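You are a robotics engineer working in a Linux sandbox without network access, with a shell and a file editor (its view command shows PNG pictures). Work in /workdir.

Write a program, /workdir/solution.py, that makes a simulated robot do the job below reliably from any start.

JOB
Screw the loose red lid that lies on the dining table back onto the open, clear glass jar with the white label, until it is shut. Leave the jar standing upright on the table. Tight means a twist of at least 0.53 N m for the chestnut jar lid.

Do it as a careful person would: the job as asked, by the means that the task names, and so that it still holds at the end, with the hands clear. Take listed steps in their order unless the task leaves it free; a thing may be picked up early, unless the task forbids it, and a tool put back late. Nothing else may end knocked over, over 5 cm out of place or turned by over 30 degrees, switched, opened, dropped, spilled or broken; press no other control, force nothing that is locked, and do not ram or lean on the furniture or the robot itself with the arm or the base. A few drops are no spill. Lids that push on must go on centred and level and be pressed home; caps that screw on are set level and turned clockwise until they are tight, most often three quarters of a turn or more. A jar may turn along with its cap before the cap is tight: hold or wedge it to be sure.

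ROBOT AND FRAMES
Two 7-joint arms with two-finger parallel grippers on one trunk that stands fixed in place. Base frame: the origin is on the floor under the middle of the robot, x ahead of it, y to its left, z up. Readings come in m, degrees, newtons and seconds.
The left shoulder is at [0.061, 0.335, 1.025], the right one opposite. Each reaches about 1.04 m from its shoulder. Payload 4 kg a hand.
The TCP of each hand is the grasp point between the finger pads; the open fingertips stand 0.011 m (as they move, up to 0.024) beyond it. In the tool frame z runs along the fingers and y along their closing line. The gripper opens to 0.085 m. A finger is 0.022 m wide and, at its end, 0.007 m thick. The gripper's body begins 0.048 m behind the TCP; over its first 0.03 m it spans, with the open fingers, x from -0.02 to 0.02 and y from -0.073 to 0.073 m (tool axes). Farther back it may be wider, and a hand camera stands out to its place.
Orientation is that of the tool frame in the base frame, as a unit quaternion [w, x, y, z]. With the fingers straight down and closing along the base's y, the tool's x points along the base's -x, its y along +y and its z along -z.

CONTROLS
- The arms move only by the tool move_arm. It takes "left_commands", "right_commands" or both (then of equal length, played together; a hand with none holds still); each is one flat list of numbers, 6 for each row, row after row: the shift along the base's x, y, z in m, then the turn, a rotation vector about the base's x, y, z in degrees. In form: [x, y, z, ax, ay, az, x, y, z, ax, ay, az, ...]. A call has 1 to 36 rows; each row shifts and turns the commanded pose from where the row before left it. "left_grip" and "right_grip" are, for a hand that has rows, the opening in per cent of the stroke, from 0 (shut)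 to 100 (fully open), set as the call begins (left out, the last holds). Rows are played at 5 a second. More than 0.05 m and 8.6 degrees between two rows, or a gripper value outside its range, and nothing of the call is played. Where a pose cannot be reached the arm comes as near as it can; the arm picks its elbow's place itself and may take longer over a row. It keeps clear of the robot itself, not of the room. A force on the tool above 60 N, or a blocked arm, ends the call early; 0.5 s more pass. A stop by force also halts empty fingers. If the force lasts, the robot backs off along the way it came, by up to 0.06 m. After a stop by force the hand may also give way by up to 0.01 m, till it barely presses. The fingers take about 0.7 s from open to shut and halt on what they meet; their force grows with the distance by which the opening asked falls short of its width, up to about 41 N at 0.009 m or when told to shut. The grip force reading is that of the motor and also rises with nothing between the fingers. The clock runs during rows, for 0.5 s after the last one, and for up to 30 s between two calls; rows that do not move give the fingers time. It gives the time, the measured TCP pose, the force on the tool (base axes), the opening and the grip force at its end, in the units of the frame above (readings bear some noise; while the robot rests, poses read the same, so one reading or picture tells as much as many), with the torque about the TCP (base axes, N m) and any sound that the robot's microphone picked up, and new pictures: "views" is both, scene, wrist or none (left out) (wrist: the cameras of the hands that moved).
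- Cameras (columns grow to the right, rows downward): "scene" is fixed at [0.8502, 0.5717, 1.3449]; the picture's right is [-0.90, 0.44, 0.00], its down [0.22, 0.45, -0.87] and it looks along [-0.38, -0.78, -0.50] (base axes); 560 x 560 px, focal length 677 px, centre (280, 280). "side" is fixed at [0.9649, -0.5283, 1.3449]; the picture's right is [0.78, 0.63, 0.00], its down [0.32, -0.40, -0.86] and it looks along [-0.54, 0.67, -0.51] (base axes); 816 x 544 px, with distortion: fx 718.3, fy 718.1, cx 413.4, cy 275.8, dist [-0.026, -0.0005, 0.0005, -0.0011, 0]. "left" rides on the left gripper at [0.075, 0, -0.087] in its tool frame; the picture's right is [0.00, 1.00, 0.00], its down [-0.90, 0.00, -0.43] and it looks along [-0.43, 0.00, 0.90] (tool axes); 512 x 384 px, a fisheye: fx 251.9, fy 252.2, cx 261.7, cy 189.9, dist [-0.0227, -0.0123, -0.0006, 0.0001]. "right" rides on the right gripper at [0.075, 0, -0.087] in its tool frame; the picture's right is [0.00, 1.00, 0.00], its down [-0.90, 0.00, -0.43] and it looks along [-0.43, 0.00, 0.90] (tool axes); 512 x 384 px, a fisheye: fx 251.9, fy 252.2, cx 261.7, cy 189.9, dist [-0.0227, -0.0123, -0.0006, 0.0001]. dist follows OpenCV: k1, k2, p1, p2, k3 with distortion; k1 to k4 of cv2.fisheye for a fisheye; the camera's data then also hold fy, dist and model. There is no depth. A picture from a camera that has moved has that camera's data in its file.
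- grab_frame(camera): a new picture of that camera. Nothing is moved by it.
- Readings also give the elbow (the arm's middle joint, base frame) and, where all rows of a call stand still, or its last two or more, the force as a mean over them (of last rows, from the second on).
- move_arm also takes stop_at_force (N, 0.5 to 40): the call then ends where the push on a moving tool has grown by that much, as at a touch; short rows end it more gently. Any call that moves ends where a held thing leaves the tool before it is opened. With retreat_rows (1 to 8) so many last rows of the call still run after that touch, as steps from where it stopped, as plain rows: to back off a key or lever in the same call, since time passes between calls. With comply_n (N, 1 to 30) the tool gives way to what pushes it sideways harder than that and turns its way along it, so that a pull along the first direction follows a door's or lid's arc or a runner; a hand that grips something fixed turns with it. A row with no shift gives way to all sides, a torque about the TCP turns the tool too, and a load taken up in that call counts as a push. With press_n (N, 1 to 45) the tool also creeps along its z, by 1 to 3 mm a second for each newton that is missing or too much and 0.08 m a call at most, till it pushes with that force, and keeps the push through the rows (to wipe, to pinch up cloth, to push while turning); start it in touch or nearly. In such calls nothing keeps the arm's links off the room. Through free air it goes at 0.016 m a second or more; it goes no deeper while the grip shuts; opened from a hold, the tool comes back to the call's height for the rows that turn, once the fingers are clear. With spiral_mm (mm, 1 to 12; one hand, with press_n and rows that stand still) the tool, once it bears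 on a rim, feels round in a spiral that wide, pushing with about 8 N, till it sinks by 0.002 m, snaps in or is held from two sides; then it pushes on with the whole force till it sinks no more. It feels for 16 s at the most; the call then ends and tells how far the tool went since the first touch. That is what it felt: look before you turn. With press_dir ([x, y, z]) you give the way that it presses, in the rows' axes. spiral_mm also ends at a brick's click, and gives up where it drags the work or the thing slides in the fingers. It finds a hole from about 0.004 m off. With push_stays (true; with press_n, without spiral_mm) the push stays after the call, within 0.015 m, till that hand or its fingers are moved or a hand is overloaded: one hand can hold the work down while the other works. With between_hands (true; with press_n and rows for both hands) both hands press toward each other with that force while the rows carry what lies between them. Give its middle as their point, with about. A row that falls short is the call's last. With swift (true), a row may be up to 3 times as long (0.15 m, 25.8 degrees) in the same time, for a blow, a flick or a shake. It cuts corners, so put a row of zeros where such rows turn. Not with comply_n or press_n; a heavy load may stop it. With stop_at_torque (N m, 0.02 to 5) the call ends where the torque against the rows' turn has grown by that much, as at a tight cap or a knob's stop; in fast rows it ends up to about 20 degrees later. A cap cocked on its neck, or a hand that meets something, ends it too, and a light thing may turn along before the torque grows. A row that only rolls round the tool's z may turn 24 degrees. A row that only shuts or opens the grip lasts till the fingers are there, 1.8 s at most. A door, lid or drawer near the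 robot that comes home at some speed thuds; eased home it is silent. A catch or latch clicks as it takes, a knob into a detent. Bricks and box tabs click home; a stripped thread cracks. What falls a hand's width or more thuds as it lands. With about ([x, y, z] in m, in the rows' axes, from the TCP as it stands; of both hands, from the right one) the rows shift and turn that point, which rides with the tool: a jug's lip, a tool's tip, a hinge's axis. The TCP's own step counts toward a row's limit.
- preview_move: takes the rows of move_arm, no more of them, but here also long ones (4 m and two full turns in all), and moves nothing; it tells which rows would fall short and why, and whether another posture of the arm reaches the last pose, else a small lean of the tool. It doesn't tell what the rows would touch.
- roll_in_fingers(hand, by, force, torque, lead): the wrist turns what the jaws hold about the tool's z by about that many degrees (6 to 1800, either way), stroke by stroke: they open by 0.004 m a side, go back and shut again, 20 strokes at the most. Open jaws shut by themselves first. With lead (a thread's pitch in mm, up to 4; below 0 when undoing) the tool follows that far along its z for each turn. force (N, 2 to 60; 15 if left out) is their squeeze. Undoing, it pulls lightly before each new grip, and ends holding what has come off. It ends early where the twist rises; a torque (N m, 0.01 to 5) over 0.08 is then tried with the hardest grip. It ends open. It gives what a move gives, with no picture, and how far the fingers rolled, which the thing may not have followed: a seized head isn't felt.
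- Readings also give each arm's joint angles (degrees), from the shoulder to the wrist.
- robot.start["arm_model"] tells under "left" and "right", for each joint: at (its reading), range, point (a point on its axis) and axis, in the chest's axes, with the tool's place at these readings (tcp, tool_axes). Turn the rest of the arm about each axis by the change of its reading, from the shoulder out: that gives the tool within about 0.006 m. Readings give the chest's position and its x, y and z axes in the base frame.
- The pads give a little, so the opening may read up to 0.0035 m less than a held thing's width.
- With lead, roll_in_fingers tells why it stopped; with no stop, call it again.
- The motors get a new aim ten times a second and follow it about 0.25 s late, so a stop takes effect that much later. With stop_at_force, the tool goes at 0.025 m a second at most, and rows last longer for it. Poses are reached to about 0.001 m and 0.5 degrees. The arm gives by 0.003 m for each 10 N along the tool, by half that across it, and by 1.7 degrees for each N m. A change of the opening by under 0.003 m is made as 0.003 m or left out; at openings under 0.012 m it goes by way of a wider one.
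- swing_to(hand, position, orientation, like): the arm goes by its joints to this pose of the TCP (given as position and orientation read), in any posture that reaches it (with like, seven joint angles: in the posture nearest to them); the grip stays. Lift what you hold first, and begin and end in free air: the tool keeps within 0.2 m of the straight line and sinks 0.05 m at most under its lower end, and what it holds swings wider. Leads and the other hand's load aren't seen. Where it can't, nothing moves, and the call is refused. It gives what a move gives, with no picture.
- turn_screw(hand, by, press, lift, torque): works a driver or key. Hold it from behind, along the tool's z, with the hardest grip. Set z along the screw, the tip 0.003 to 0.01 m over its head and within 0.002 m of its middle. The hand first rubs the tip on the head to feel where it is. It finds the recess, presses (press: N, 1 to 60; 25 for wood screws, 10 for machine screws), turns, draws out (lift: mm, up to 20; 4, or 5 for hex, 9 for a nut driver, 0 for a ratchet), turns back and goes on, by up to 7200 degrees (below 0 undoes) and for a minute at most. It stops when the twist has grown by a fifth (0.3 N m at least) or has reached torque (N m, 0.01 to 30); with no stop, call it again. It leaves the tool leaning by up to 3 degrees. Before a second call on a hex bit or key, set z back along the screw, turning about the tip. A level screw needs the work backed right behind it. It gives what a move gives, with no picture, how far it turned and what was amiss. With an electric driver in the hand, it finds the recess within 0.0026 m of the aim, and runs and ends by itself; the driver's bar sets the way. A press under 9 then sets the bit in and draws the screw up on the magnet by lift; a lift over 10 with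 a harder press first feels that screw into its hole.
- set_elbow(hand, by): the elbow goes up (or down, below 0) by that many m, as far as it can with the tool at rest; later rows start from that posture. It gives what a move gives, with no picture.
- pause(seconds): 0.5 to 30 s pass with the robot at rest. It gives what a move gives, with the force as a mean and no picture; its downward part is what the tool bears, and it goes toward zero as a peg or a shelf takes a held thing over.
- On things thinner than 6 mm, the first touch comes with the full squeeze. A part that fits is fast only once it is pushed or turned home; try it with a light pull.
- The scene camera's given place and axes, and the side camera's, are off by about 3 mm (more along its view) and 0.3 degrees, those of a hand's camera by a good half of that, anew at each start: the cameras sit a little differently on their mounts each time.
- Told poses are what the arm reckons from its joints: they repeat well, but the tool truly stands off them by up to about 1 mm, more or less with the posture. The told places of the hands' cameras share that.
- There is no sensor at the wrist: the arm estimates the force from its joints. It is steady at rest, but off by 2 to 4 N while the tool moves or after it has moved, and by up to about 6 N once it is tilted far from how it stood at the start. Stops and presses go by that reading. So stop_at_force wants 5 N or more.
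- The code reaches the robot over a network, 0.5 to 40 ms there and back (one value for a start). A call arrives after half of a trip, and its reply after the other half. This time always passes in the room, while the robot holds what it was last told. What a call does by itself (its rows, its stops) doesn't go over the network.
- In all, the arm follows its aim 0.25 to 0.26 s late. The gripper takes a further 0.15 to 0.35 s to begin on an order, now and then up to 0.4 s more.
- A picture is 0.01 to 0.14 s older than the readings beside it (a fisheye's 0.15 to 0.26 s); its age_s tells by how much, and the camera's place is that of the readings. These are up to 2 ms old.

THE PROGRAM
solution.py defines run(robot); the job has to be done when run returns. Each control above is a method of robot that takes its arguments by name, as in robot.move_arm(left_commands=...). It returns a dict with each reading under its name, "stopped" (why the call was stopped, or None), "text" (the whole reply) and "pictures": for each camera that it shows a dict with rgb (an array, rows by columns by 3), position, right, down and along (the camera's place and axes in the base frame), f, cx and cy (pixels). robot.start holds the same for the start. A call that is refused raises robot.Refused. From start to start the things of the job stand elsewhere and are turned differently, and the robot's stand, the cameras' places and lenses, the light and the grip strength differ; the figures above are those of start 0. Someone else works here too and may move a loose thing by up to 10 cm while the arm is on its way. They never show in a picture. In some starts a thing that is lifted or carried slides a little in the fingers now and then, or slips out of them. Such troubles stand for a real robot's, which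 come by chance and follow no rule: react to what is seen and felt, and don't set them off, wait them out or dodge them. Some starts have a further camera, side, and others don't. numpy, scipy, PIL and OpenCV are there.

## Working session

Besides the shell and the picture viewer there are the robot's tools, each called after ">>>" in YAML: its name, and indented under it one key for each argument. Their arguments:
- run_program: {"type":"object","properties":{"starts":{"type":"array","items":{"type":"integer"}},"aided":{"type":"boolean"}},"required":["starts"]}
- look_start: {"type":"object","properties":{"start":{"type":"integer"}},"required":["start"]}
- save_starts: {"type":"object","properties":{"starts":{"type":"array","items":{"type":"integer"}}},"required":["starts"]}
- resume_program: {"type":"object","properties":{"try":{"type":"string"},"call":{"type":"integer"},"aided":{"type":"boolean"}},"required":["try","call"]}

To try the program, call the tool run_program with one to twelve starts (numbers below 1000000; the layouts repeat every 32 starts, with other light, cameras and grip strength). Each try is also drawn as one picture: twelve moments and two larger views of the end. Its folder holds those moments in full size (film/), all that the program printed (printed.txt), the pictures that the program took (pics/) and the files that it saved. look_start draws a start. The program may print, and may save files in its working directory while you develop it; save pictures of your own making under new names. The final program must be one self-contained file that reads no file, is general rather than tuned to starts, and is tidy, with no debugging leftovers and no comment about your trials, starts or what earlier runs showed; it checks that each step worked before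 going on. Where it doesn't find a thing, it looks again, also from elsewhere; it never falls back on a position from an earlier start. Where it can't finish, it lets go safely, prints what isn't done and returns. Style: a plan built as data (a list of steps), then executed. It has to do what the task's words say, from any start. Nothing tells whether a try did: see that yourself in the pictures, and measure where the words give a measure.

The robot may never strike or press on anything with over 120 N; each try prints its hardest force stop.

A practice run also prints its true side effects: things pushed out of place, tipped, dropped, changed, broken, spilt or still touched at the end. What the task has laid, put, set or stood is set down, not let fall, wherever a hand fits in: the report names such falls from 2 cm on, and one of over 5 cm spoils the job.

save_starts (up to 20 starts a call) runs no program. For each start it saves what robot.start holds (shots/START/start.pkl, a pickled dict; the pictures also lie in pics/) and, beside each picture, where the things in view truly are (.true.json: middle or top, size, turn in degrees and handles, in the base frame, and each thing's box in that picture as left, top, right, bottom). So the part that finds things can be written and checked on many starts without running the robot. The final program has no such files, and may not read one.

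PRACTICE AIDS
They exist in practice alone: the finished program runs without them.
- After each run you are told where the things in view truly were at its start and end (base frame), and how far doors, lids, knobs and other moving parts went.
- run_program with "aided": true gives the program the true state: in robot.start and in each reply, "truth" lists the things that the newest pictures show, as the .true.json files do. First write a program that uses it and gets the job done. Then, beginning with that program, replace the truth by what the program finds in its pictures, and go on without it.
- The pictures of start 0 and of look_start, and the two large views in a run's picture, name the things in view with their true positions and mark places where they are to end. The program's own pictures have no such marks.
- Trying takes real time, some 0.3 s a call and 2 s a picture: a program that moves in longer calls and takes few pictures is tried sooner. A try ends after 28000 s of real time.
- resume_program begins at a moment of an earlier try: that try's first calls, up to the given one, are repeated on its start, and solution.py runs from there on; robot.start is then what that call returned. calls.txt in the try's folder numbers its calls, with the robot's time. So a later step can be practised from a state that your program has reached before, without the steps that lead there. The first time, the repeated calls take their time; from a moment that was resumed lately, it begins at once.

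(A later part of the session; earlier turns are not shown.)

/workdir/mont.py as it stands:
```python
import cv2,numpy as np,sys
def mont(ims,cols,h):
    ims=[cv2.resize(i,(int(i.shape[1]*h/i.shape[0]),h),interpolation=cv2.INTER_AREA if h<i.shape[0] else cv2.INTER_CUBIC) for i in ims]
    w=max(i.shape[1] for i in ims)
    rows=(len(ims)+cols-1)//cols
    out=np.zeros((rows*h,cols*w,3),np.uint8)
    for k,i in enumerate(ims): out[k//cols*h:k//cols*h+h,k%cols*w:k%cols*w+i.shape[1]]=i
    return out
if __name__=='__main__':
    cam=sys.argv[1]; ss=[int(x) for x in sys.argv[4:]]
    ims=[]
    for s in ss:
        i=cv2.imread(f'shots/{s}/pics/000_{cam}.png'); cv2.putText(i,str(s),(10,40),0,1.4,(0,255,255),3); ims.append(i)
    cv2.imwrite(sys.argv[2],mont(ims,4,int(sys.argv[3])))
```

```bash
cd /workdir && cat src/f_map.py src/h_layout.py dev.py; for s in 1 62; do echo == $s; grep -E "^(>|!!|  sits|  centre|  stroke|  shut)" runs/015_start$s/log.txt | cut -c1-220; done
```

```text
# ---------------------------------------------------------------- the free part of the table

class TableMap:
    """Where the table top is bare, and how far each place is from other things and from the edge."""

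    STEP = 0.005

    def __init__(self, views, table, own_things):
        x, y = np.mgrid[AREA_LOW[0]:AREA_HIGH[0]:self.STEP, AREA_LOW[1]:AREA_HIGH[1]:self.STEP]
        self.grid = np.stack([x, y, 0 * x + table], -1)
        from_own = np.min([np.linalg.norm((self.grid - p)[..., :2], axis=-1) for p in own_things], 0)
        votes, voters = 0, 0
        for view in views:
            pixels = view.project(self.grid)
            seen = view.shows(pixels)
            r, g, b = np.moveaxis(np.log(cv2.blur(sample(view.rgb, pixels), (2, 2)) + 20), -1, 0)
            colour = np.stack([g, r - g, g - b], -1)
            around = colour[seen & (from_own > 0.05) & (from_own < 0.15)]
            if len(around) > 200:
                darker = around[np.argsort(around[:, 0])[len(around) // 10:len(around) // 2]]
                light, reddish, yellowish = np.moveaxis(colour - np.median(darker, 0), -1, 0)
                votes += seen & (light > -0.4) & (light < 0.6) & (np.abs(reddish) < 0.19) & (np.abs(yellowish) < 0.085)
                voters += seen
        own = from_own < 0.045
        agreed = self._joined(own | (votes > 0.55 * voters), own).astype(np.uint8)
        spanned = cv2.morphologyEx(agreed, cv2.MORPH_CLOSE, cv2.getStructuringElement(cv2.MORPH_ELLIPSE, (25, 25)))
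        self.bare = self._joined(own | (votes > 0) & (spanned > 0), own)
        before = np.cumsum(self.bare, 0) == 0
        self._to_edge = ndimage.distance_transform_edt(np.pad(self.bare, 1))[1:-1, 1:-1] * self.STEP
        self._to_things = ndimage.distance_transform_edt(self.bare | before) * self.STEP

    @staticmethod
    def _joined(cells, seeds):
        """The broad stretches of cells that hang together with the seeds, without specks."""
        parts, _ = ndimage.label(ndimage.binary_opening(ndimage.median_filter(cells, 5), np.ones((7, 7))))
        return np.isin(parts, parts[seeds]) & (parts > 0)

    def _at(self, values, points):
        cells = np.round((np.asarray(points)[..., :2] - AREA_LOW) / self.STEP).astype(int)
        cells = np.clip(cells, 0, np.array(values.shape) - 1)
        return values[cells[..., 0], cells[..., 1]]

    def bare_around(self, points):
        return self._at(self._to_edge, points)

    def clear_around(self, points):
        return self._at(self._to_things, points)


# ---------------------------------------------------------------- choosing hands and places

def side_grasp(foot, heading, back=0.0):
    """The pose that takes the jar from the side, or stands that far back from it."""
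    axes = tool_axes(heading, 10.0)
    return foot + 0.047 * UP - back * axes[:, 2], axes


def top_grasp(centre, heading, lean=0.0, above=0.0):
    """The pose that takes the lid from above with the fingertips just short of its lower edge."""
    axes = tool_axes(heading, 90.0 - lean)
    tips = centre + (0.0025 - LID_HEIGHT / 2 + 0.011 * np.sin(np.radians(lean))) * UP
    return tips - FINGERTIPS * axes[:, 2] + above * UP, axes


def jar_balls(foot):
    return np.array([[*(foot + h * UP), JAR_RADIUS + 0.002] for h in (0.025, 0.05, 0.075)])


def gap(a, b):
    """The least distance between two sets of balls."""
    return float(np.min(cdist(a[:, :3], b[:, :3]) - a[:, 3:] - b[:, 3]))


@dataclass
class Layout:
    """Which hand does what, and where."""
    holder: str
    turner: str
    fetch_heading: float
    spot: np.ndarray
    heading: float
    lid_spot: np.ndarray = None


class Planner:
    """Finds grasps and places that the arms reach and that keep clear of other things."""

    def __init__(self, models, table_map, table):
        self.models, self.map, self.table = models, table_map, table

    def reaches(self, hand, *poses):
        return all(self.models[hand].solve(*pose) is not None for pose in poses)

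    def clearance(self, balls):
        low = balls[balls[:, 2] - balls[:, 3] < self.table + 0.12]
        return float(np.min(self.map.clear_around(low) - low[:, 3], initial=1.0))

    def side_heading(self, hand, foot, wish=None):
        """The heading from which a hand best takes the jar, or None."""
        wish = bearing(foot - self.models[hand].shoulder) if wish is None else wish

        def cost(heading):
            room = min(self.clearance(hand_balls(*side_grasp(foot, heading, back), OPEN)) for back in (0.0, 0.07))
            return 2000 * max(0.025 - room, 0.0) + abs(heading - wish)

        return next((h for h in sorted(wish + np.arange(-45.0, 46.0, 5.0), key=cost)
                     if self.reaches(hand, side_grasp(foot, h), side_grasp(foot, h, STANDOFF))), None)

    def lid_grasp(self, hand, centre, others, leans=(0.0,)):
        """The heading and lean with which a hand takes the lid past other balls, or None."""
        out = bearing(centre - self.models[hand].shoulder)
        for lean in leans:
            def room(heading):
                balls = np.vstack([hand_balls(*top_grasp(centre, heading, lean, up), OPEN) for up in (0.0, 0.05, 0.1)])
                return min(gap(balls, others), self.clearance(balls) + 0.03)

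            rooms = {out + turn: room(out + turn) for turn in np.arange(-90.0, 91.0, 15.0) if lean == 0 or abs(turn) < 50}
            for heading in sorted(rooms, key=lambda h: 3000 * max(0.03 - rooms[h], 0.0) + abs(h - out))[:5]:
                if rooms[heading] > 0.008 and self.reaches(hand, *(top_grasp(centre, heading, lean, up) for up in (0.0, 0.12))):
                    return heading, lean
        return None

    def places(self, start, bare, margin):
        """Bare places that can be got to in a straight line from the start, the nearest and roomiest first."""
        places = self.map.grid[::3, ::3].reshape(-1, 3)
        places = places[self.map.bare_around(places) > bare]
        way = np.linspace(start, places, 12)
        needed = np.minimum(margin, self.map.bare_around(start) - 0.005)
        places = places[(self.map.bare_around(way) >= needed).all(0)]
        cost = np.linalg.norm(places - start, axis=1) + 3 * np.maximum(0.10 - self.map.bare_around(places), 0.0)
        return places[np.argsort(cost)]

    def turns_at(self, hand, foot, heading):
        centre = foot + LID_ON_RIM * UP
        return self.reaches(hand, top_grasp(centre, heading, above=0.07),
                            *(top_grasp(centre, heading + turn) for turn in (-STROKE / 2, STROKE / 2)))

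    def work_spot(self, holder, turner, foot):
        """Where the jar is to stand while the lid goes on, and the holder's heading there."""
        near = [p for p in [foot, *self.places(foot, 0.065, 0.05)] if apart(p, self.models[turner].shoulder) < 0.69]
        for spot in near[:40]:
            heading = self.side_heading(holder, spot)
            if heading is not None and self.turns_at(turner, spot, heading):
                return spot, heading
        return None

    def lid_spot(self, layout, foot, lid):
        """Where the lid is to lie meanwhile: out of the holder's way and in the turner's straight reach."""
        ways = np.linspace([*foot, layout.fetch_heading], [*layout.spot, layout.heading], 16)
        lanes = np.array([w[:3] - back * toward(w[3]) for w in ways for back in np.arange(0.0, 0.36, 0.04)])
        held = np.vstack([hand_balls(*side_grasp(layout.spot, layout.heading), 2 * JAR_RADIUS), jar_balls(layout.spot)])
        places = self.places(at_height(lid, self.table), 0.055, 0.04)
        places = sorted(places, key=lambda p: apart(p, lid) + 2 * apart(p, layout.spot))
        tried = 0
        for place in [lid, *(at_height(p, lid[2]) for p in places)]:
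            if np.min(cdist([place[:2]], lanes[:, :2])) < 0.11 or apart(place, self.models[layout.turner].shoulder) > 0.70:
                continue
            lifted = np.linspace(at_height(place, self.table), layout.spot, 8) + (LID_ON_RIM + HOVER) * UP
            over = np.vstack([hand_balls(*top_grasp(p, layout.heading), 2 * LID_RADIUS) for p in lifted])
            if gap(over, held) < 0.008 or min(apart(p, foot) for p in np.linspace(lid, place, 12)) < min(0.1, apart(lid, foot)):
                continue
            if self.lid_grasp(layout.turner, place, held + [0, 0, 0, 0.012]):
                return place
            tried += 1
            if tried > 60:
                break
        return None

    def carrier(self, foot, place):
        """A hand that reaches the jar both where it stands and at another place, and its heading here."""
        for hand in sorted(HANDS, key=lambda h: apart(place, self.models[h].shoulder)):
            heading = self.side_heading(hand, foot)
            if heading is not None and self.side_heading(hand, place) is not None:
                return hand, heading
        raise Setback("neither hand reaches the jar")

    def layout(self, foot, lid):
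        """The layout with the shortest way for the jar; without a lid place if the lid is on the jar."""
        layouts = []
        for holder, turner in (HANDS, HANDS[::-1]):
            fetch_heading = self.side_heading(holder, foot)
            work = None if fetch_heading is None else self.work_spot(holder, turner, foot)
            if work:
                layouts.append(Layout(holder, turner, fetch_heading, *work))
        for layout in sorted(layouts, key=lambda l: apart(l.spot, foot)):
            if lid is None:
                return layout
            layout.lid_spot = self.lid_spot(layout, foot, lid)
            if layout.lid_spot is not None and self.lid_grasp(layout.turner, lid, jar_balls(foot), LEANS):
                return layout
        raise Setback("there is no place where both hands can work on the jar")


import glob,json,pickle,os
exec(''.join(open(f).read() for f in sorted(glob.glob('/workdir/src/[a-h]_*.py'))))
np.set_printoptions(precision=4,suppress=True,linewidth=200)
from mont import mont
def load(s): return pickle.load(open(f'/workdir/shots/{s}/start.pkl','rb'))
def truth(s):
    th={}
    for f in glob.glob(f'/workdir/shots/{s}/pics/*.true.json'):
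        for t in json.load(open(f))['things']: th[t['name']]=t
    return th
def balls_of(start,rd):
    out=[]
    for h in HANDS:
        q=rd[h+'_orientation']
        out+=[arm_balls(ArmModel(start,h),rd[h+'_joint angles']),hand_balls(np.array(rd[h+'_position']),Rotation.from_quat(q,scalar_first=True).as_matrix(),rd[h+'_width'])]
    return np.vstack(out)
def start_views(s):
    d=load(s); b=balls_of(d,d)
    return [View(n,p,b) for n,p in d['pictures'].items()]
def bgr(v,g=0.8): return np.ascontiguousarray((255*(v.rgb[...,::-1]/255.)**g).astype(np.uint8))
def pic(run,name):
    f=glob.glob(f'/workdir/runs/{run}_*/pics/{name}*.png')[0]
    p=json.load(open(f[:-4]+'.json')); p['rgb']=cv2.imread(f)[...,::-1].copy(); return p
def draw(im,v,pts,col=(0,255,0),k=1):
    for u in v.project(pts).reshape(-1,2): cv2.circle(im,(int((u[0]+0.5)*k*4-2),int((u[1]+0.5)*k*4-2)),3,col,-1,cv2.LINE_AA,2)
RUNS=sorted(glob.glob('/workdir/runs/01[01]_start*'))
def data(r): return pickle.load(open(r+'/data.pkl','rb'))
def jar_crop(v,c,size=300,half=0.085,g=0.6):
    u=v.project(np.array(c)); s=np.linalg.norm(v.project(np.array(c)+half*v.axes[0])-u)
    k=size/(2*s); M=np.array([[k,0,size/2-k*u[0]],[0,k,size/2-k*u[1]]])
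    return cv2.warpAffine(bgr(v,g),M,(size,size),flags=cv2.INTER_CUBIC),M
== 1
> survey
> put_lid_aside left [0.67   0.235  0.7594]
> take_lid left (0.0, 10.0, 20.0, 30.0, 40.0)
> carry left lid [-0.0362  0.1655  0.0054]
> stand_by left
> take_jar right 28.916838701760135
> move_jar right [0.715  0.13   0.7523] 35.403375434693544
> carry right jar [-0.1141  0.0379  0.    ] 6.174609842349696
> take_jar right 35.403375434693544
> measure_jar left 35.403375434693544
> take_lid left (0.0,) right
> seat_lid left 35.403375434693544
> line_up left 35.403375434693544 0.132
> line_up left 35.403375434693544 0.112
> sits left
  sits 0.09906452190055316 0.11455572777014901 [0.0003 0.0001 0.0941]
> centre_on_lid left 35.403375434693544
  centre [array([0.7169, 0.1288, 0.8463]), array([0.7189, 0.1282, 0.8464])] [ 0.7182  0.1297 -0.0004 -0.0016] 0.09901604899917872
> screw left right 35.403375434693544
  stroke 79.8748912291316 0.0 79.8748912291316
  stroke 79.64587734644283 0.06999999999999999 159.52076857557444
  stroke 79.99096383647242 0.19833333333333333 239.51173241204685
  stroke 34.18414057801556 1.0066666666666668 273.6958729900624
  shut 0.09656334462096695
> stand_by left
> return_jar right
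> move_jar right [0.8291 0.0921 0.7523] 27.976281684913737
> carry right jar [ 0.1136 -0.0373  0.    ] -6.024308084530503
> follow_lid
> at_home
> stand_by right
== 62
> survey
> put_lid_aside right [ 0.655  -0.2     0.7581]
> take_lid right (0.0, 10.0, 20.0, 30.0, 40.0)
> carry right lid [ 0.1048 -0.254  -0.0023]
> stand_by right
> take_jar left -51.00903087501064
> measure_jar right -51.00903087501064
> take_lid right (0.0,) left
> seat_lid right -51.00903087501064
> line_up right -51.00903087501064 0.132
> line_up right -51.00903087501064 0.112
> sits right
  sits 0.09951258887567895 0.2561945097103523 [-0.0002  0.0006  0.1015]
> centre_on_lid right -51.00903087501064
  centre [array([ 0.6185, -0.3515,  0.8525]), array([ 0.6183, -0.3471,  0.8529])] [ 0.6158 -0.3494  0.0034  0.0002] 0.09973926610004503
> screw right left -51.00903087501064
  stroke 79.80141998426723 0.06833333333333332 79.80141998426723
  stroke 79.96320505468213 0.06666666666666667 159.76462503894936
  stroke 80.20550834799326 0.04500000000000001 239.97013338694262
  stroke 42.070120792643365 1.0099999999999998 282.040254179586
  shut 0.0968724143479447
> stand_by right
> return_jar left
> follow_lid
> at_home
> stand_by left
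```

```bash
cd /workdir && ls runs/015_start1 runs/015_start1/film | head -40; sed -n '/> seat_lid/,/> stand_by/p' runs/015_start62/log.txt | cut -c1-260 | grep -v grab_ | head -90
```

```text
runs/015_start1:
calls.txt
data.pkl
film
film.png
log.txt
pics
printed.txt
solution.py

runs/015_start1/film:
00_0s.png
01_22s.png
02_40s.png
03_61s.png
04_78s.png
05_97s.png
06_108s.png
07_132s.png
08_158s.png
09_188s.png
10_221s.png
11_253s.png
> seat_lid right -51.00903087501064
= check_held_lid (array([-0.0005, -0.003 ,  0.0101]), 0.0) jar Jar(foot=array([ 0.6159, -0.3492,  0.751 ]), facing=np.float64(117.1669635035081)) lid [ 0.6518 -0.1968  0.7604]
  #44 t76.2 move_   d[  0.    0.  124.9   0.    0.    0. ] n9 r p[ 0.6525 -0.1966  0.8944] hd58.0 pt89.8 rl-0.1 F[ 1.5  1.  -1.3] T[-0.1   0.15  0.03] w0.0699   jar [0.616, -0.35, 0.8] y-64 t0 | jar lid [0.651, -0.199, 0.881] y-91 t0
> line_up right -51.00903087501064 0.132
= check_held_lid (array([-0.0004, -0.0031,  0.0098]), 0.0) jar Jar(foot=array([ 0.6159, -0.3492,  0.751 ]), facing=np.float64(117.1669635035081)) lid [ 0.6518 -0.1968  0.7604]
  #46 t83.4 move_   d[ -34.7 -155.6    0.4   -0.2    0.2 -109. ] n33 r p[ 0.6181 -0.3515  0.8946] hd-50.8 pt90.1 rl0.0 F[ 0.8  3.8 -1.2] T[-0.47  0.03 -0.08] w0.0699   jar [0.616, -0.35, 0.8] y-64 t0 | jar lid [0.616, -0.349, 0.882] y160 t0
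> line_up right -51.00903087501064 0.112
= check_held_lid (array([-0.0024, -0.0026,  0.0096]), 0.0) jar Jar(foot=array([ 0.6159, -0.3492,  0.751 ]), facing=np.float64(117.1669635035081)) lid [ 0.6518 -0.1968  0.7604]
  #48 t84.7 move_   d[  1.3  -2.  -20.   -0.   -0.1  -0.2] n4 r p[ 0.62   -0.3538  0.8748] hd-51.3 pt90.1 rl0.0 F[0.2 0.4 2.4] T[-0.02  0.03  0.  ] w0.0699   jar [0.616, -0.35, 0.8] y-64 t0 | jar lid [0.618, -0.351, 0.862] y159 t0
  #49 t85.8 move_   d[-0.6  0.3 -0.2 -0.  -0.1  0.3] n3 r p[ 0.6191 -0.3536  0.8746] hd-50.8 pt90.1 rl0.0 F[1.2 0.4 1.8] T[-0.04  0.15  0.01] w0.0699   jar [0.616, -0.35, 0.8] y-64 t0 | jar lid [0.617, -0.351, 0.861] y160 t0
  #50 t87.5 move_ {'stop_at_force': 10}  d[  0.   0. -15.   0.   0.   0.] n6 r p[ 0.6189 -0.3531  0.8626] hd-50.9 pt89.7 rl0.0 F[-1.5 -0.5  5.2] T[ 0.21 -0.01  0.02] w0.0697   jar [0.617, -0.351, 0.8] y-65 t0 | jar lid [0.617, -0.351, 0.849] y159 t0
> sits right
= check_held_lid (array([-0.0024, -0.003 ,  0.0101]), 0.0) jar Jar(foot=array([ 0.6159, -0.3492,  0.751 ]), facing=np.float64(117.1669635035081)) lid [ 0.6518 -0.1968  0.7604]
  sits 0.09951258887567895 0.2561945097103523 [-0.0002  0.0006  0.1015]
  #52 t89.1 move_ {'right_grip': 100}  d[0. 0. 0. 0. 0. 0.] n1 r p[ 0.6187 -0.3529  0.8627] hd-50.9 pt89.7 rl0.0 F[ 0.1 -0.4 -0.1] T[ 0.1  -0.07  0.02] w0.0853   jar [0.616, -0.35, 0.8] y-65 t0 | jar lid [0.616, -0.35, 0.849] y159 t0
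> centre_on_lid right -51.00903087501064
  #53 t90.2 move_   d[ 1.   3.5 26.8  0.2  0.2 -0.1] n3 r p[ 0.6202 -0.3496  0.8864] hd-50.9 pt90.0 rl0.1 F[1.5 0.5 0.7] T[0.09 0.13 0.02] w0.0853   jar [0.616, -0.35, 0.8] y-65 t0 | jar lid [0.616, -0.35, 0.849] y159 t0
  #54 t92.3 move_   d[ -0.5   0.2   3.1   0.1  -0.1 -40.1] n8 r p[ 0.6192 -0.3493  0.8895] hd268.9 pt90.0 rl0.0 F[ 1.5  0.2 -0.7] T[-0.04  0.1  -0.03] w0.0853   jar [0.616, -0.35, 0.8] y-65 t0 | jar lid [0.616, -0.35, 0.849] y159 t0
= check_lid 0.0024567294887604175 jar Jar(foot=array([ 0.6159, -0.3492,  0.751 ]), facing=np.float64(117.1669635035081)) lid [ 0.6185 -0.3515  0.8525]
  #56 t95.4 move_   d[-0.7 -2.2  0.  -0.  -0.  80.1] n13 r p[ 0.618 -0.352  0.889] hd-10.8 pt90.1 rl0.4 F[1.4 0.9 0.5] T[0.01 0.08 0.13] w0.0853   jar [0.616, -0.35, 0.8] y-65 t0 | jar lid [0.616, -0.35, 0.849] y159 t0
= check_lid 0.004394716127990319 jar Jar(foot=array([ 0.6159, -0.3492,  0.751 ]), facing=np.float64(117.1669635035081)) lid [ 0.6183 -0.3471  0.8529]
  centre [array([ 0.6185, -0.3515,  0.8525]), array([ 0.6183, -0.3471,  0.8529])] [ 0.6158 -0.3494  0.0034  0.0002] 0.09973926610004503
> screw right left -51.00903087501064
  #58 t97.0 move_   d[ -2.2   2.6 -27.    0.3  -0.1  -0.2] n5 r p[ 0.6162 -0.3493  0.8621] hd-11.4 pt90.4 rl-0.2 F[0.4 0.6 0.9] T[-0.02  0.04  0.13] w0.0853   jar [0.616, -0.35, 0.8] y-65 t0 | jar lid [0.616, -0.35, 0.849] y159 t0
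  #59 t98.6 move_ {'right_grip': 0}  d[0. 0. 0. 0. 0. 0.] n1 r p[ 0.6164 -0.3499  0.8627] hd-11.2 pt90.2 rl0.1 F[ 1.  -1.4  2.7] T[-0.14  0.14  0.09] w0.0705   jar [0.616, -0.35, 0.8] y-65 t0 | jar lid [0.616, -0.35, 0.849] y159 t0
  #60 t99.6 pause {'seconds': 0.5}  l p[ 0.6152 -0.3483  0.7979] hd-51.0 pt9.8 rl-0.2 F[ 0.3  1.9 -2. ] T[-0.28 -0.3  -0.09] w0.0697 r p[ 0.6163 -0.3499  0.8626] hd-11.2 pt90.2 rl0.1 F[ 1.  -1.5  2.7] T[-0.14  0.15  0.08] w0.0705   jar [0.616, -0.35, 0.8] y-65
  #61 t100.6 pause {'seconds': 0.5}  l p[ 0.6152 -0.3483  0.7979] hd-51.0 pt9.8 rl-0.2 F[ 0.5  2.  -2.1] T[-0.28 -0.3  -0.1 ] w0.0697 r p[ 0.6163 -0.3499  0.8626] hd-11.2 pt90.2 rl0.1 F[ 0.9 -1.5  2.8] T[-0.13  0.13  0.08] w0.0705   jar [0.616, -0.35, 0.8] y-6
  #62 t101.6 pause {'seconds': 0.5}  l p[ 0.6151 -0.3483  0.7979] hd-51.0 pt9.8 rl-0.1 F[ 0.4  2.2 -2. ] T[-0.27 -0.3  -0.1 ] w0.0697 r p[ 0.6163 -0.3499  0.8626] hd-11.2 pt90.2 rl0.1 F[ 0.9 -1.6  2.8] T[-0.12  0.14  0.09] w0.0705   jar [0.616, -0.35, 0.8] y-6
  #63 t105.3 move_ {'press_n': 5, 'stop_at_torque': 0.6}  d[  0.    0.   -0.9   0.    0.  -80. ] n16 r p[ 0.6163 -0.3496  0.8619] hd269.2 pt90.0 rl-0.2 F[ 0.7 -1.6  3.3] T[0.06 0.22 0.14] w0.0705 q[  2.  43.   8.  78.  -6.  59. -84.]   jar [0.616, -0.35, 0.8] 
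  #64 t106.3 pause {'seconds': 0.5}  l p[ 0.6152 -0.3482  0.7981] hd-51.2 pt9.7 rl-0.1 F[ 0.5  2.7 -2.2] T[-0.28 -0.18 -0.19] w0.0697 r p[ 0.6163 -0.3496  0.8619] hd269.2 pt90.0 rl-0.2 F[ 0.7 -1.6  3.4] T[0.07 0.23 0.15] w0.0705   jar [0.616, -0.35, 0.8] y-65 
  #65 t107.3 pause {'seconds': 0.5}  l p[ 0.6152 -0.3482  0.7981] hd-51.2 pt9.7 rl-0.1 F[ 0.5  2.8 -2.3] T[-0.28 -0.19 -0.18] w0.0697 r p[ 0.6163 -0.3496  0.8619] hd269.2 pt89.9 rl-0.2 F[ 0.7 -1.6  3.4] T[0.06 0.23 0.15] w0.0705   jar [0.616, -0.35, 0.8] y-65 
  #66 t108.3 pause {'seconds': 0.5}  l p[ 0.6152 -0.3482  0.7981] hd-51.0 pt9.8 rl-0.1 F[ 0.5  2.7 -2.3] T[-0.28 -0.19 -0.19] w0.0697 r p[ 0.6163 -0.3496  0.8619] hd269.2 pt89.9 rl-0.1 F[ 0.6 -1.7  3.4] T[0.06 0.21 0.15] w0.0705   jar [0.616, -0.35, 0.8] y-65 
  #67 t109.3 pause {'seconds': 0.5}  l p[ 0.6152 -0.3482  0.7981] hd-51.0 pt9.8 rl-0.1 F[ 0.5  2.8 -2.3] T[-0.27 -0.19 -0.18] w0.0697 r p[ 0.6163 -0.3496  0.8619] hd269.2 pt89.9 rl-0.1 F[ 0.6 -1.5  3.3] T[0.04 0.21 0.14] w0.0705   jar [0.616, -0.35, 0.8] y-65 
  #68 t110.3 pause {'seconds': 0.5}  l p[ 0.6151 -0.3482  0.7981] hd-51.0 pt9.8 rl-0.1 F[ 0.4  2.8 -2.3] T[-0.27 -0.18 -0.18] w0.0697 r p[ 0.6163 -0.3496  0.8619] hd269.2 pt89.9 rl-0.1 F[ 0.7 -1.5  3.3] T[0.04 0.22 0.14] w0.0705   jar [0.616, -0.35, 0.8] y-65 
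  #69 t111.3 pause {'seconds': 0.5}  l p[ 0.6151 -0.3482  0.7981] hd-51.0 pt9.8 rl-0.1 F[ 0.5  2.8 -2.3] T[-0.26 -0.18 -0.18] w0.0697 r p[ 0.6163 -0.3496  0.8619] hd269.2 pt89.9 rl-0.1 F[ 0.7 -1.5  3.4] T[0.04 0.22 0.14] w0.0705   jar [0.616, -0.35, 0.8] y-65 
  #70 t112.3 pause {'seconds': 0.5}  l p[ 0.6151 -0.3482  0.7981] hd-51.0 pt9.8 rl-0.1 F[ 0.4  2.9 -2.3] T[-0.25 -0.2  -0.18] w0.0697 r p[ 0.6163 -0.3496  0.8619] hd269.2 pt89.9 rl-0.1 F[ 0.7 -1.6  3.3] T[0.05 0.23 0.14] w0.0705   jar [0.616, -0.35, 0.8] y-65 
  #71 t113.3 pause {'seconds': 0.5}  l p[ 0.6151 -0.3482  0.7981] hd-51.2 pt9.8 rl-0.1 F[ 0.5  2.8 -2.3] T[-0.25 -0.19 -0.18] w0.0697 r p[ 0.6163 -0.3496  0.8619] hd269.2 pt89.9 rl-0.1 F[ 0.6 -1.5  3.4] T[0.04 0.23 0.14] w0.0705   jar [0.616, -0.35, 0.8] y-65 
  #72 t114.3 pause {'seconds': 0.5}  l p[ 0.6151 -0.3482  0.7981] hd-51.1 pt9.9 rl-0.1 F[ 0.5  2.8 -2.3] T[-0.26 -0.18 -0.18] w0.0697 r p[ 0.6163 -0.3496  0.8619] hd269.2 pt89.9 rl-0.1 F[ 0.6 -1.6  3.4] T[0.05 0.22 0.13] w0.0705   jar [0.616, -0.35, 0.8] y-65 
  stroke 79.80141998426723 0.06833333333333332 79.80141998426723
  #73 t116.3 move_ {'right_grip': 100}  d[0. 0. 0. 0. 0. 0.] n1 r p[ 0.6162 -0.3497  0.8618] hd269.1 pt90.0 rl-0.2 F[1.1 1.  0.3] T[0.03 0.12 0.12] w0.0853   jar [0.616, -0.351, 0.8] y-65 t0 | jar lid [0.616, -0.351, 0.848] y80 t0
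  #74 t119.2 move_   d[-0.4  0.3 -0.6 -0.1  0.1 79.9] n12 r p[ 0.616  -0.3493  0.8593] hd-11.5 pt90.1 rl-0.2 F[2.  0.  1.5] T[0.06 0.28 0.  ] w0.0853   jar [0.616, -0.35, 0.8] y-65 t0 | jar lid [0.616, -0.35, 0.848] y80 t0
  #75 t120.3 move_   d[-0.2 -0.1  1.9 -0.2 -0.1  0.5] n3 r p[ 0.6159 -0.3494  0.8615] hd-11.0 pt90.1 rl-0.2 F[2.1 0.8 0.5] T[-0.04  0.23 -0.01] w0.0853   jar [0.616, -0.35, 0.8] y-65 t0 | jar lid [0.616, -0.35, 0.848] y80 t0
  #76 t122.1 move_ {'right_grip': 0}  d[0. 0. 0. 0. 0. 0.] n1 r p[ 0.6159 -0.35    0.862 ] hd-11.1 pt90.1 rl0.2 F[ 3.2 -1.5  1.8] T[-0.17  0.41 -0.06] w0.0705   jar [0.616, -0.35, 0.8] y-65 t0 | jar lid [0.616, -0.35, 0.848] y80 t0
  #77 t123.1 pause {'seconds': 0.5}  l p[ 0.6151 -0.348   0.7979] hd-51.0 pt9.8 rl-0.2 F[ 2.   2.7 -0.9] T[-0.28 -0.09 -0.19] w0.0697 r p[ 0.6159 -0.3499  0.862 ] hd-11.1 pt90.1 rl0.2 F[ 2.1 -1.3  4. ] T[-0.17  0.43 -0.07] w0.0705   jar [0.616, -0.35, 0.8] y-6
  #78 t124.1 pause {'seconds': 0.5}  l p[ 0.6151 -0.348   0.7979] hd-51.0 pt9.8 rl-0.1 F[ 1.9  2.4 -0.4] T[ 0.12 -0.01 -0.23] w0.0697 r p[ 0.6158 -0.3499  0.862 ] hd-11.1 pt90.1 rl0.2 F[ 2.4 -1.3  2.6] T[-0.48  0.43 -0.1 ] w0.0705   jar [0.616, -0.35, 0.8] y-6
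  #79 t125.1 pause {'seconds': 0.5}  l p[ 0.6151 -0.348   0.7979] hd-51.0 pt9.8 rl-0.2 F[ 1.6  3.1 -1.1] T[-0.09 -0.08 -0.22] w0.0697 r p[ 0.6159 -0.3499  0.862 ] hd-11.1 pt90.1 rl0.2 F[ 2.5 -1.7  2.4] T[-0.3   0.46 -0.07] w0.0705   jar [0.616, -0.35, 0.8] y-6
  #80 t128.8 move_ {'press_n': 5, 'stop_at_torque': 0.6}  d[  0.    0.   -0.9   0.    0.  -80. ] n16 r p[ 0.6164 -0.3495  0.861 ] hd269.0 pt89.8 rl0.2 F[-1.2 -2.   3.8] T[ 0.04 -0.09  0.05] w0.0705 q[  3.  43.  10.  78.  -8.  60. -83.]   jar [0.616, -0.35, 0.8
  #81 t129.8 pause {'seconds': 0.5}  l p[ 0.6151 -0.3481  0.7979] hd-51.1 pt9.9 rl-0.1 F[ 1.7  2.3 -1.4] T[-0.19 -0.2  -0.25] w0.0697 r p[ 0.6164 -0.3495  0.861 ] hd269.0 pt89.8 rl0.2 F[-1.1 -2.   3.9] T[ 0.03 -0.08  0.05] w0.0705   jar [0.616, -0.35, 0.8] y-6
  #82 t130.8 pause {'seconds': 0.5}  l p[ 0.6151 -0.3481  0.7979] hd-51.1 pt9.9 rl-0.1 F[ 1.9  2.3 -1.4] T[-0.18 -0.22 -0.27] w0.0697 r p[ 0.6164 -0.3495  0.861 ] hd269.0 pt89.8 rl0.2 F[-1.3 -2.1  4.1] T[ 0.05 -0.09  0.06] w0.0705   jar [0.616, -0.35, 0.8] y-6
  #83 t131.8 pause {'seconds': 0.5}  l p[ 0.6151 -0.3481  0.7979] hd-51.1 pt9.9 rl-0.1 F[ 1.8  2.3 -1.4] T[-0.17 -0.23 -0.19] w0.0697 r p[ 0.6163 -0.3495  0.861 ] hd269.0 pt89.8 rl0.2 F[-1.2 -2.   4. ] T[ 0.04 -0.08  0.05] w0.0705   jar [0.616, -0.35, 0.8] y-6
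  #84 t132.8 pause {'seconds': 0.5}  l p[ 0.6151 -0.3481  0.7979] hd-51.2 pt9.8 rl-0.1 F[ 1.5  2.2 -1.4] T[-0.16 -0.23 -0.11] w0.0697 r p[ 0.6163 -0.3495  0.861 ] hd269.0 pt89.8 rl0.2 F[-1.2 -2.   4. ] T[ 0.02 -0.09  0.04] w0.0705   jar [0.616, -0.35, 0.8] y-6
  #85 t133.8 pause {'seconds': 0.5}  l p[ 0.6151 -0.3482  0.7979] hd-51.2 pt9.8 rl-0.1 F[ 1.5  2.2 -1.4] T[-0.16 -0.23 -0.1 ] w0.0697 r p[ 0.6163 -0.3495  0.861 ] hd269.0 pt89.8 rl0.2 F[-1.1 -2.   4. ] T[ 0.03 -0.08  0.04] w0.0705   jar [0.616, -0.35, 0.8] y-6
  #86 t134.8 pause {'seconds': 0.5}  l p[ 0.6151 -0.3482  0.7979] hd-51.2 pt9.8 rl-0.1 F[ 1.7  2.4 -1.4] T[-0.16 -0.24 -0.1 ] w0.0697 r p[ 0.6163 -0.3495  0.861 ] hd269.0 pt89.8 rl0.2 F[-1.2 -2.   4.1] T[ 0.03 -0.08  0.04] w0.0705   jar [0.616, -0.35, 0.8] y-6
  #87 t135.8 pause {'seconds': 0.5}  l p[ 0.6151 -0.3482  0.7979] hd-51.2 pt9.8 rl-0.1 F[ 1.5  2.1 -1.4] T[-0.17 -0.23 -0.14] w0.0697 r p[ 0.6163 -0.3495  0.861 ] hd269.0 pt89.8 rl0.2 F[-1.2 -2.   4.1] T[ 0.04 -0.07  0.03] w0.0705   jar [0.616, -0.35, 0.8] y-6
  #88 t136.8 pause {'seconds': 0.5}  l p[ 0.6151 -0.3482  0.7979] hd-51.2 pt9.8 rl-0.1 F[ 1.7  2.1 -1.4] T[-0.18 -0.21 -0.28] w0.0697 r p[ 0.6163 -0.3495  0.861 ] hd269.0 pt89.8 rl0.2 F[-1.2 -2.   4.2] T[ 0.04 -0.08  0.04] w0.0705   jar [0.616, -0.35, 0.8] y-6
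  #89 t137.8 pause {'seconds': 0.5}  l p[ 0.6151 -0.3482  0.7979] hd-51.1 pt9.9 rl-0.1 F[ 1.8  2.2 -1.4] T[-0.18 -0.23 -0.27] w0.0697 r p[ 0.6163 -0.3496  0.861 ] hd269.0 pt89.8 rl0.2 F[-1.3 -2.   4.2] T[ 0.05 -0.09  0.04] w0.0705   jar [0.616, -0.35, 0.8] y-6
  stroke 79.96320505468213 0.06666666666666667 159.76462503894936
  #90 t139.8 move_ {'right_grip': 100}  d[0. 0. 0. 0. 0. 0.] n1 r p[ 0.6162 -0.3496  0.861 ] hd269.0 pt89.8 rl0.3 F[ 0.1 -0.8 -1.1] T[ 0.14 -0.01  0.04] w0.0853   jar [0.616, -0.351, 0.8] y-65 t0 | jar lid [0.616, -0.351, 0.847] y0 t0
  #91 t142.7 move_   d[-0.4  0.2 -0.7  0.4 -0.2 80. ] n12 r p[ 0.6162 -0.3493  0.8583] hd-10.8 pt90.3 rl-0.3 F[1.3 1.3 0.4] T[-0.09  0.26  0.06] w0.0853   jar [0.616, -0.35, 0.8] y-65 t0 | jar lid [0.616, -0.35, 0.847] y0 t0
  #92 t143.8 move_   d[-0.4 -0.1  2.  -0.4 -0.2 -0.2] n3 r p[ 0.6157 -0.3493  0.86  ] hd-11.3 pt90.0 rl0.1 F[0.6 0.4 0.2] T[ 0.08  0.02 -0.01] w0.0853   jar [0.616, -0.35, 0.8] y-65 t0 | jar lid [0.616, -0.35, 0.847] y0 t0
  #93 t145.6 move_ {'right_grip': 0}  d[0. 0. 0. 0. 0. 0.] n1 r p[ 0.6156 -0.3498  0.8604] hd-11.1 pt90.0 rl0.3 F[ 0.9 -1.5  1.3] T[-0.18  0.12  0.01] w0.0705   jar [0.616, -0.35, 0.8] y-65 t0 | jar lid [0.616, -0.35, 0.847] y0 t0
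  #94 t146.6 pause {'seconds': 0.5}  l p[ 0.6152 -0.3481  0.798 ] hd-50.9 pt9.8 rl-0.1 F[ 1.5  3.  -1.5] T[-0.24 -0.17 -0.28] w0.0697 r p[ 0.6156 -0.3498  0.8604] hd-11.1 pt90.0 rl0.3 F[ 0.9 -1.5  1.3] T[-0.18  0.12  0.01] w0.0705   jar [0.616, -0.35, 0.8] y-6
  #95 t147.6 pause {'seconds': 0.5}  l p[ 0.6152 -0.3481  0.798 ] hd-51.0 pt9.8 rl-0.1 F[ 1.6  3.1 -1.5] T[-0.24 -0.16 -0.29] w0.0697 r p[ 0.6155 -0.3498  0.8604] hd-11.1 pt90.0 rl0.3 F[ 0.8 -1.5  1.4] T[-0.18  0.12  0.  ] w0.0705   jar [0.616, -0.35, 0.8] y-6
  #96 t148.6 pause {'seconds': 0.5}  l p[ 0.6151 -0.3481  0.798 ] hd-51.0 pt9.8 rl-0.1 F[ 1.7  3.1 -1.5] T[-0.23 -0.15 -0.29] w0.0697 r p[ 0.6155 -0.3498  0.8604] hd-11.1 pt90.0 rl0.3 F[ 0.8 -1.5  1.4] T[-0.18  0.13  0.  ] w0.0705   jar [0.616, -0.35, 0.8] y-6
  #97 t152.3 move_ {'press_n': 5, 'stop_at_torque': 0.6}  d[  0.    0.   -0.9   0.    0.  -80. ] n16 r p[ 0.6161 -0.3493  0.8595] hd268.9 pt89.8 rl0.1 F[ 0.8 -1.3  3.9] T[-0.12 -0.06 -0.06] w0.0705 q[  4.  43.  12.  78.  -9.  59. -82.]   jar [0.616, -0.35, 0.8
  #98 t153.3 pause {'seconds': 0.5}  l p[ 0.6148 -0.3483  0.798 ] hd-51.1 pt9.7 rl-0.2 F[ 1.5  2.2 -0.9] T[-0.3  -0.16 -0.29] w0.0697 r p[ 0.616  -0.3493  0.8595] hd268.8 pt89.8 rl0.1 F[ 0.4 -1.1  5.1] T[-0.17 -0.06 -0.02] w0.0705   jar [0.616, -0.35, 0.8] y-6
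  #99 t154.3 pause {'seconds': 0.5}  l p[ 0.6147 -0.3483  0.798 ] hd-51.0 pt9.8 rl-0.2 F[ 0.1  2.5 -0.8] T[-0.18 -0.02 -0.31] w0.0697 r p[ 0.6159 -0.3493  0.8595] hd268.8 pt89.8 rl0.2 F[ 0.9 -0.6  4.4] T[-0.13  0.01  0.  ] w0.0705   jar [0.616, -0.35, 0.8] y-6
  #100 t155.3 pause {'seconds': 0.5}  l p[ 0.6147 -0.3483  0.798 ] hd-51.1 pt9.9 rl-0.1 F[-1.4  2.7 -0.4] T[ 0.02 -0.25 -0.27] w0.0697 r p[ 0.616  -0.3494  0.8595] hd268.8 pt89.8 rl0.1 F[ 2.5 -0.8  3.7] T[-0.09  0.24  0.07] w0.0705   jar [0.616, -0.35, 0.8] y-
  #101 t156.4 pause {'seconds': 0.5}  l p[ 0.6148 -0.3484  0.7981] hd-51.0 pt9.8 rl-0.2 F[-0.5  2.7 -0.6] T[-0.07  0.1  -0.29] w0.0697 r p[ 0.6159 -0.3493  0.8595] hd268.8 pt89.8 rl0.2 F[ 0.8 -0.3  5.2] T[-0.2   0.05 -0.02] w0.0705   jar [0.616, -0.35, 0.8] y-
  #102 t157.4 pause {'seconds': 0.5}  l p[ 0.6149 -0.3484  0.7981] hd-51.1 pt9.8 rl-0.2 F[0.2 2.1 0. ] T[ 0.12  0.01 -0.27] w0.0697 r p[ 0.616  -0.3493  0.8595] hd268.8 pt89.8 rl0.1 F[ 1.7 -0.5  5.3] T[-0.24  0.2   0.04] w0.0705   jar [0.616, -0.35, 0.8] y-65 
  #103 t158.4 pause {'seconds': 0.5}  l p[ 0.6149 -0.3484  0.7981] hd-51.0 pt9.9 rl-0.1 F[-1.2  4.  -0.1] T[-0.01 -0.12 -0.55] w0.0697 r p[ 0.616  -0.3493  0.8595] hd268.8 pt89.8 rl0.1 F[ 3.1 -0.4  3.3] T[-0.14  0.21 -0.01] w0.0705   jar [0.616, -0.35, 0.8] y-
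  #104 t159.4 pause {'seconds': 0.5}  l p[ 0.6148 -0.3484  0.7981] hd-51.0 pt9.8 rl-0.2 F[-0.2  3.2 -0.8] T[-0.02 -0.04 -0.47] w0.0697 r p[ 0.6159 -0.3493  0.8595] hd268.8 pt89.8 rl0.2 F[ 1.4 -1.1  5.9] T[0.   0.11 0.03] w0.0705   jar [0.616, -0.35, 0.8] y-65 
  #105 t160.4 pause {'seconds': 0.5}  l p[ 0.6149 -0.3484  0.7981] hd-51.0 pt9.8 rl-0.2 F[ 0.6  2.8 -0.1] T[ 0.11 -0.12 -0.31] w0.0697 r p[ 0.6159 -0.3493  0.8595] hd268.8 pt89.8 rl0.1 F[ 1.8 -1.1  5.9] T[-0.11  0.2   0.  ] w0.0705   jar [0.616, -0.35, 0.8] y-
  #106 t161.4 pause {'seconds': 0.5}  l p[ 0.6149 -0.3484  0.7981] hd-51.1 pt9.9 rl-0.2 F[-0.4  3.3  0. ] T[ 0.37 -0.16 -0.34] w0.0697 r p[ 0.616  -0.3493  0.8595] hd268.8 pt89.8 rl0.1 F[ 2.4 -0.4  5. ] T[-0.16  0.31 -0.01] w0.0705   jar [0.616, -0.35, 0.8] y-
  stroke 80.20550834799326 0.04500000000000001 239.97013338694262
  #107 t163.3 move_ {'right_grip': 100}  d[0. 0. 0. 0. 0. 0.] n1 r p[ 0.6159 -0.3492  0.8595] hd268.8 pt89.8 rl0.2 F[1.  1.2 0.5] T[-0.11  0.08 -0.03] w0.0853   jar [0.616, -0.35, 0.8] y-65 t0 | jar lid [0.616, -0.35, 0.847] y-80 t0
  #108 t166.4 move_   d[-0.1 -0.2 -0.1  0.2 -0.  80.2] n13 r p[ 0.6152 -0.3495  0.8569] hd-10.9 pt90.1 rl-0.2 F[1.8 0.7 1. ] T[-0.03  0.26  0.03] w0.0853   jar [0.616, -0.35, 0.8] y-65 t0 | jar lid [0.616, -0.35, 0.847] y-80 t0
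  #109 t167.5 move_   d[ 0.6  0.1  2.5 -0.2 -0.1 -0.1] n3 r p[ 0.6161 -0.3493  0.8594] hd-10.9 pt90.1 rl-0.2 F[1.5 1.7 0.6] T[-0.2   0.19 -0.07] w0.0853   jar [0.616, -0.35, 0.8] y-65 t0 | jar lid [0.616, -0.35, 0.847] y-80 t0
  #110 t169.4 move_ {'right_grip': 0}  d[0. 0. 0. 0. 0. 0.] n1 r p[ 0.616  -0.3497  0.8599] hd-11.1 pt89.9 rl0.3 F[ 1.8 -0.4  0.3] T[-0.24  0.26 -0.2 ] w0.0705   jar [0.616, -0.35, 0.8] y-65 t0 | jar lid [0.616, -0.35, 0.847] y-80 t0
  #111 t170.4 pause {'seconds': 0.5}  l p[ 0.6152 -0.3482  0.7982] hd-51.0 pt9.8 rl-0.1 F[0.8 4.4 0.1] T[ 0.04  0.12 -0.37] w0.0697 r p[ 0.616  -0.3497  0.8599] hd-11.1 pt90.0 rl0.3 F[ 1.8 -0.4  0.3] T[-0.24  0.25 -0.2 ] w0.0705   jar [0.616, -0.35, 0.8] y-65 
  #112 t171.4 pause {'seconds': 0.5}  l p[ 0.6152 -0.3482  0.7982] hd-51.1 pt9.7 rl-0.1 F[0.9 4.5 0.1] T[ 0.03  0.12 -0.36] w0.0697 r p[ 0.616  -0.3497  0.8599] hd-11.1 pt90.0 rl0.3 F[ 1.8 -0.4  0.3] T[-0.24  0.27 -0.21] w0.0705   jar [0.616, -0.35, 0.8] y-65 
  #113 t172.4 pause {'seconds': 0.5}  l p[ 0.6152 -0.3482  0.7982] hd-51.0 pt9.8 rl-0.1 F[1.  4.6 0.1] T[ 0.05  0.14 -0.37] w0.0697 r p[ 0.616  -0.3497  0.8599] hd-11.1 pt90.0 rl0.3 F[ 1.7 -0.4  0.3] T[-0.24  0.27 -0.21] w0.0705   jar [0.616, -0.35, 0.8] y-65 
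  #114 t173.7 move_ {'press_n': 5, 'stop_at_torque': 0.6}  d[  0.    0.   -0.9   0.    0.  -80. ] n16 r p[ 0.6157 -0.3498  0.8597] hd-25.7 pt89.9 rl0.2 F[1.6 0.1 0. ] T[-0.06  0.19 -0.24] w0.0705 q[ -4.  43.  -4.  78.   4.  59. -26.] STOP stopped in row 4 (rig
  #115 t174.8 pause {'seconds': 0.5}  l p[ 0.615  -0.3482  0.7981] hd-51.1 pt9.9 rl-0.1 F[ 0.4  1.3 -0.8] T[-0.42  0.    0.13] w0.0697 r p[ 0.6161 -0.35    0.8596] hd-25.7 pt89.9 rl0.2 F[1.8 0.5 0.3] T[ 0.03  0.23 -0.41] w0.0705   jar [0.616, -0.35, 0.8] y-65 
  #116 t175.8 pause {'seconds': 0.5}  l p[ 0.6151 -0.3482  0.7981] hd-51.2 pt9.8 rl-0.1 F[-0.2  2.4  0.5] T[-0.15  0.18 -0.02] w0.0697 r p[ 0.6161 -0.3499  0.8596] hd-25.7 pt89.9 rl0.2 F[1.6 1.2 0.4] T[-0.18  0.13 -0.25] w0.0705   jar [0.616, -0.35, 0.8] y-65 
  #117 t176.8 pause {'seconds': 0.5}  l p[ 0.6151 -0.3483  0.7981] hd-51.1 pt9.9 rl-0.1 F[ 0.6  0.9 -1. ] T[-0.56 -0.16  0.07] w0.0697 r p[ 0.6161 -0.35    0.8596] hd-25.7 pt89.9 rl0.2 F[1.8 0.8 0.4] T[ 0.07  0.24 -0.35] w0.0705   jar [0.616, -0.35, 0.8] y-65 
  #118 t177.9 move_   d[ 0.  0.  0.  0.  0. -2.] n3 r p[ 0.6158 -0.3501  0.8596] hd-26.7 pt89.9 rl0.2 F[ 1.7  1.1 -0.6] T[-0.04  0.13  0.2 ] w0.0705   jar [0.616, -0.35, 0.8] y-66 t0 | jar lid [0.616, -0.35, 0.846] y-96 t0
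  #119 t178.9 pause {'seconds': 0.5}  l p[ 0.6149 -0.3483  0.7981] hd-52.1 pt10.0 rl-0.1 F[ 0.   1.2 -1. ] T[-0.16 -0.07 -0.41] w0.0697 r p[ 0.6159 -0.3501  0.8596] hd-26.6 pt89.9 rl0.2 F[ 1.2  1.3 -0.4] T[-0.06  0.08  0.13] w0.0705   jar [0.616, -0.35, 0.8] y
  #120 t179.9 pause {'seconds': 0.5}  l p[ 0.6148 -0.3484  0.7981] hd-52.1 pt9.8 rl-0.2 F[-0.4  0.9 -1.6] T[-0.3  -0.11 -0.19] w0.0697 r p[ 0.6158 -0.3501  0.8596] hd-26.7 pt89.9 rl0.2 F[ 1.5  1.9 -0.1] T[-0.19  0.07  0.06] w0.0705   jar [0.616, -0.35, 0.8] y-
  #121 t180.9 pause {'seconds': 0.5}  l p[ 0.6149 -0.3483  0.7981] hd-52.0 pt9.9 rl-0.2 F[-0.3  0.9 -1.7] T[-0.04 -0.09 -0.32] w0.0697 r p[ 0.6159 -0.3501  0.8596] hd-26.7 pt89.9 rl0.2 F[ 2.3  2.4 -0.3] T[-0.22  0.15  0.15] w0.0705   jar [0.616, -0.35, 0.8] y-
```

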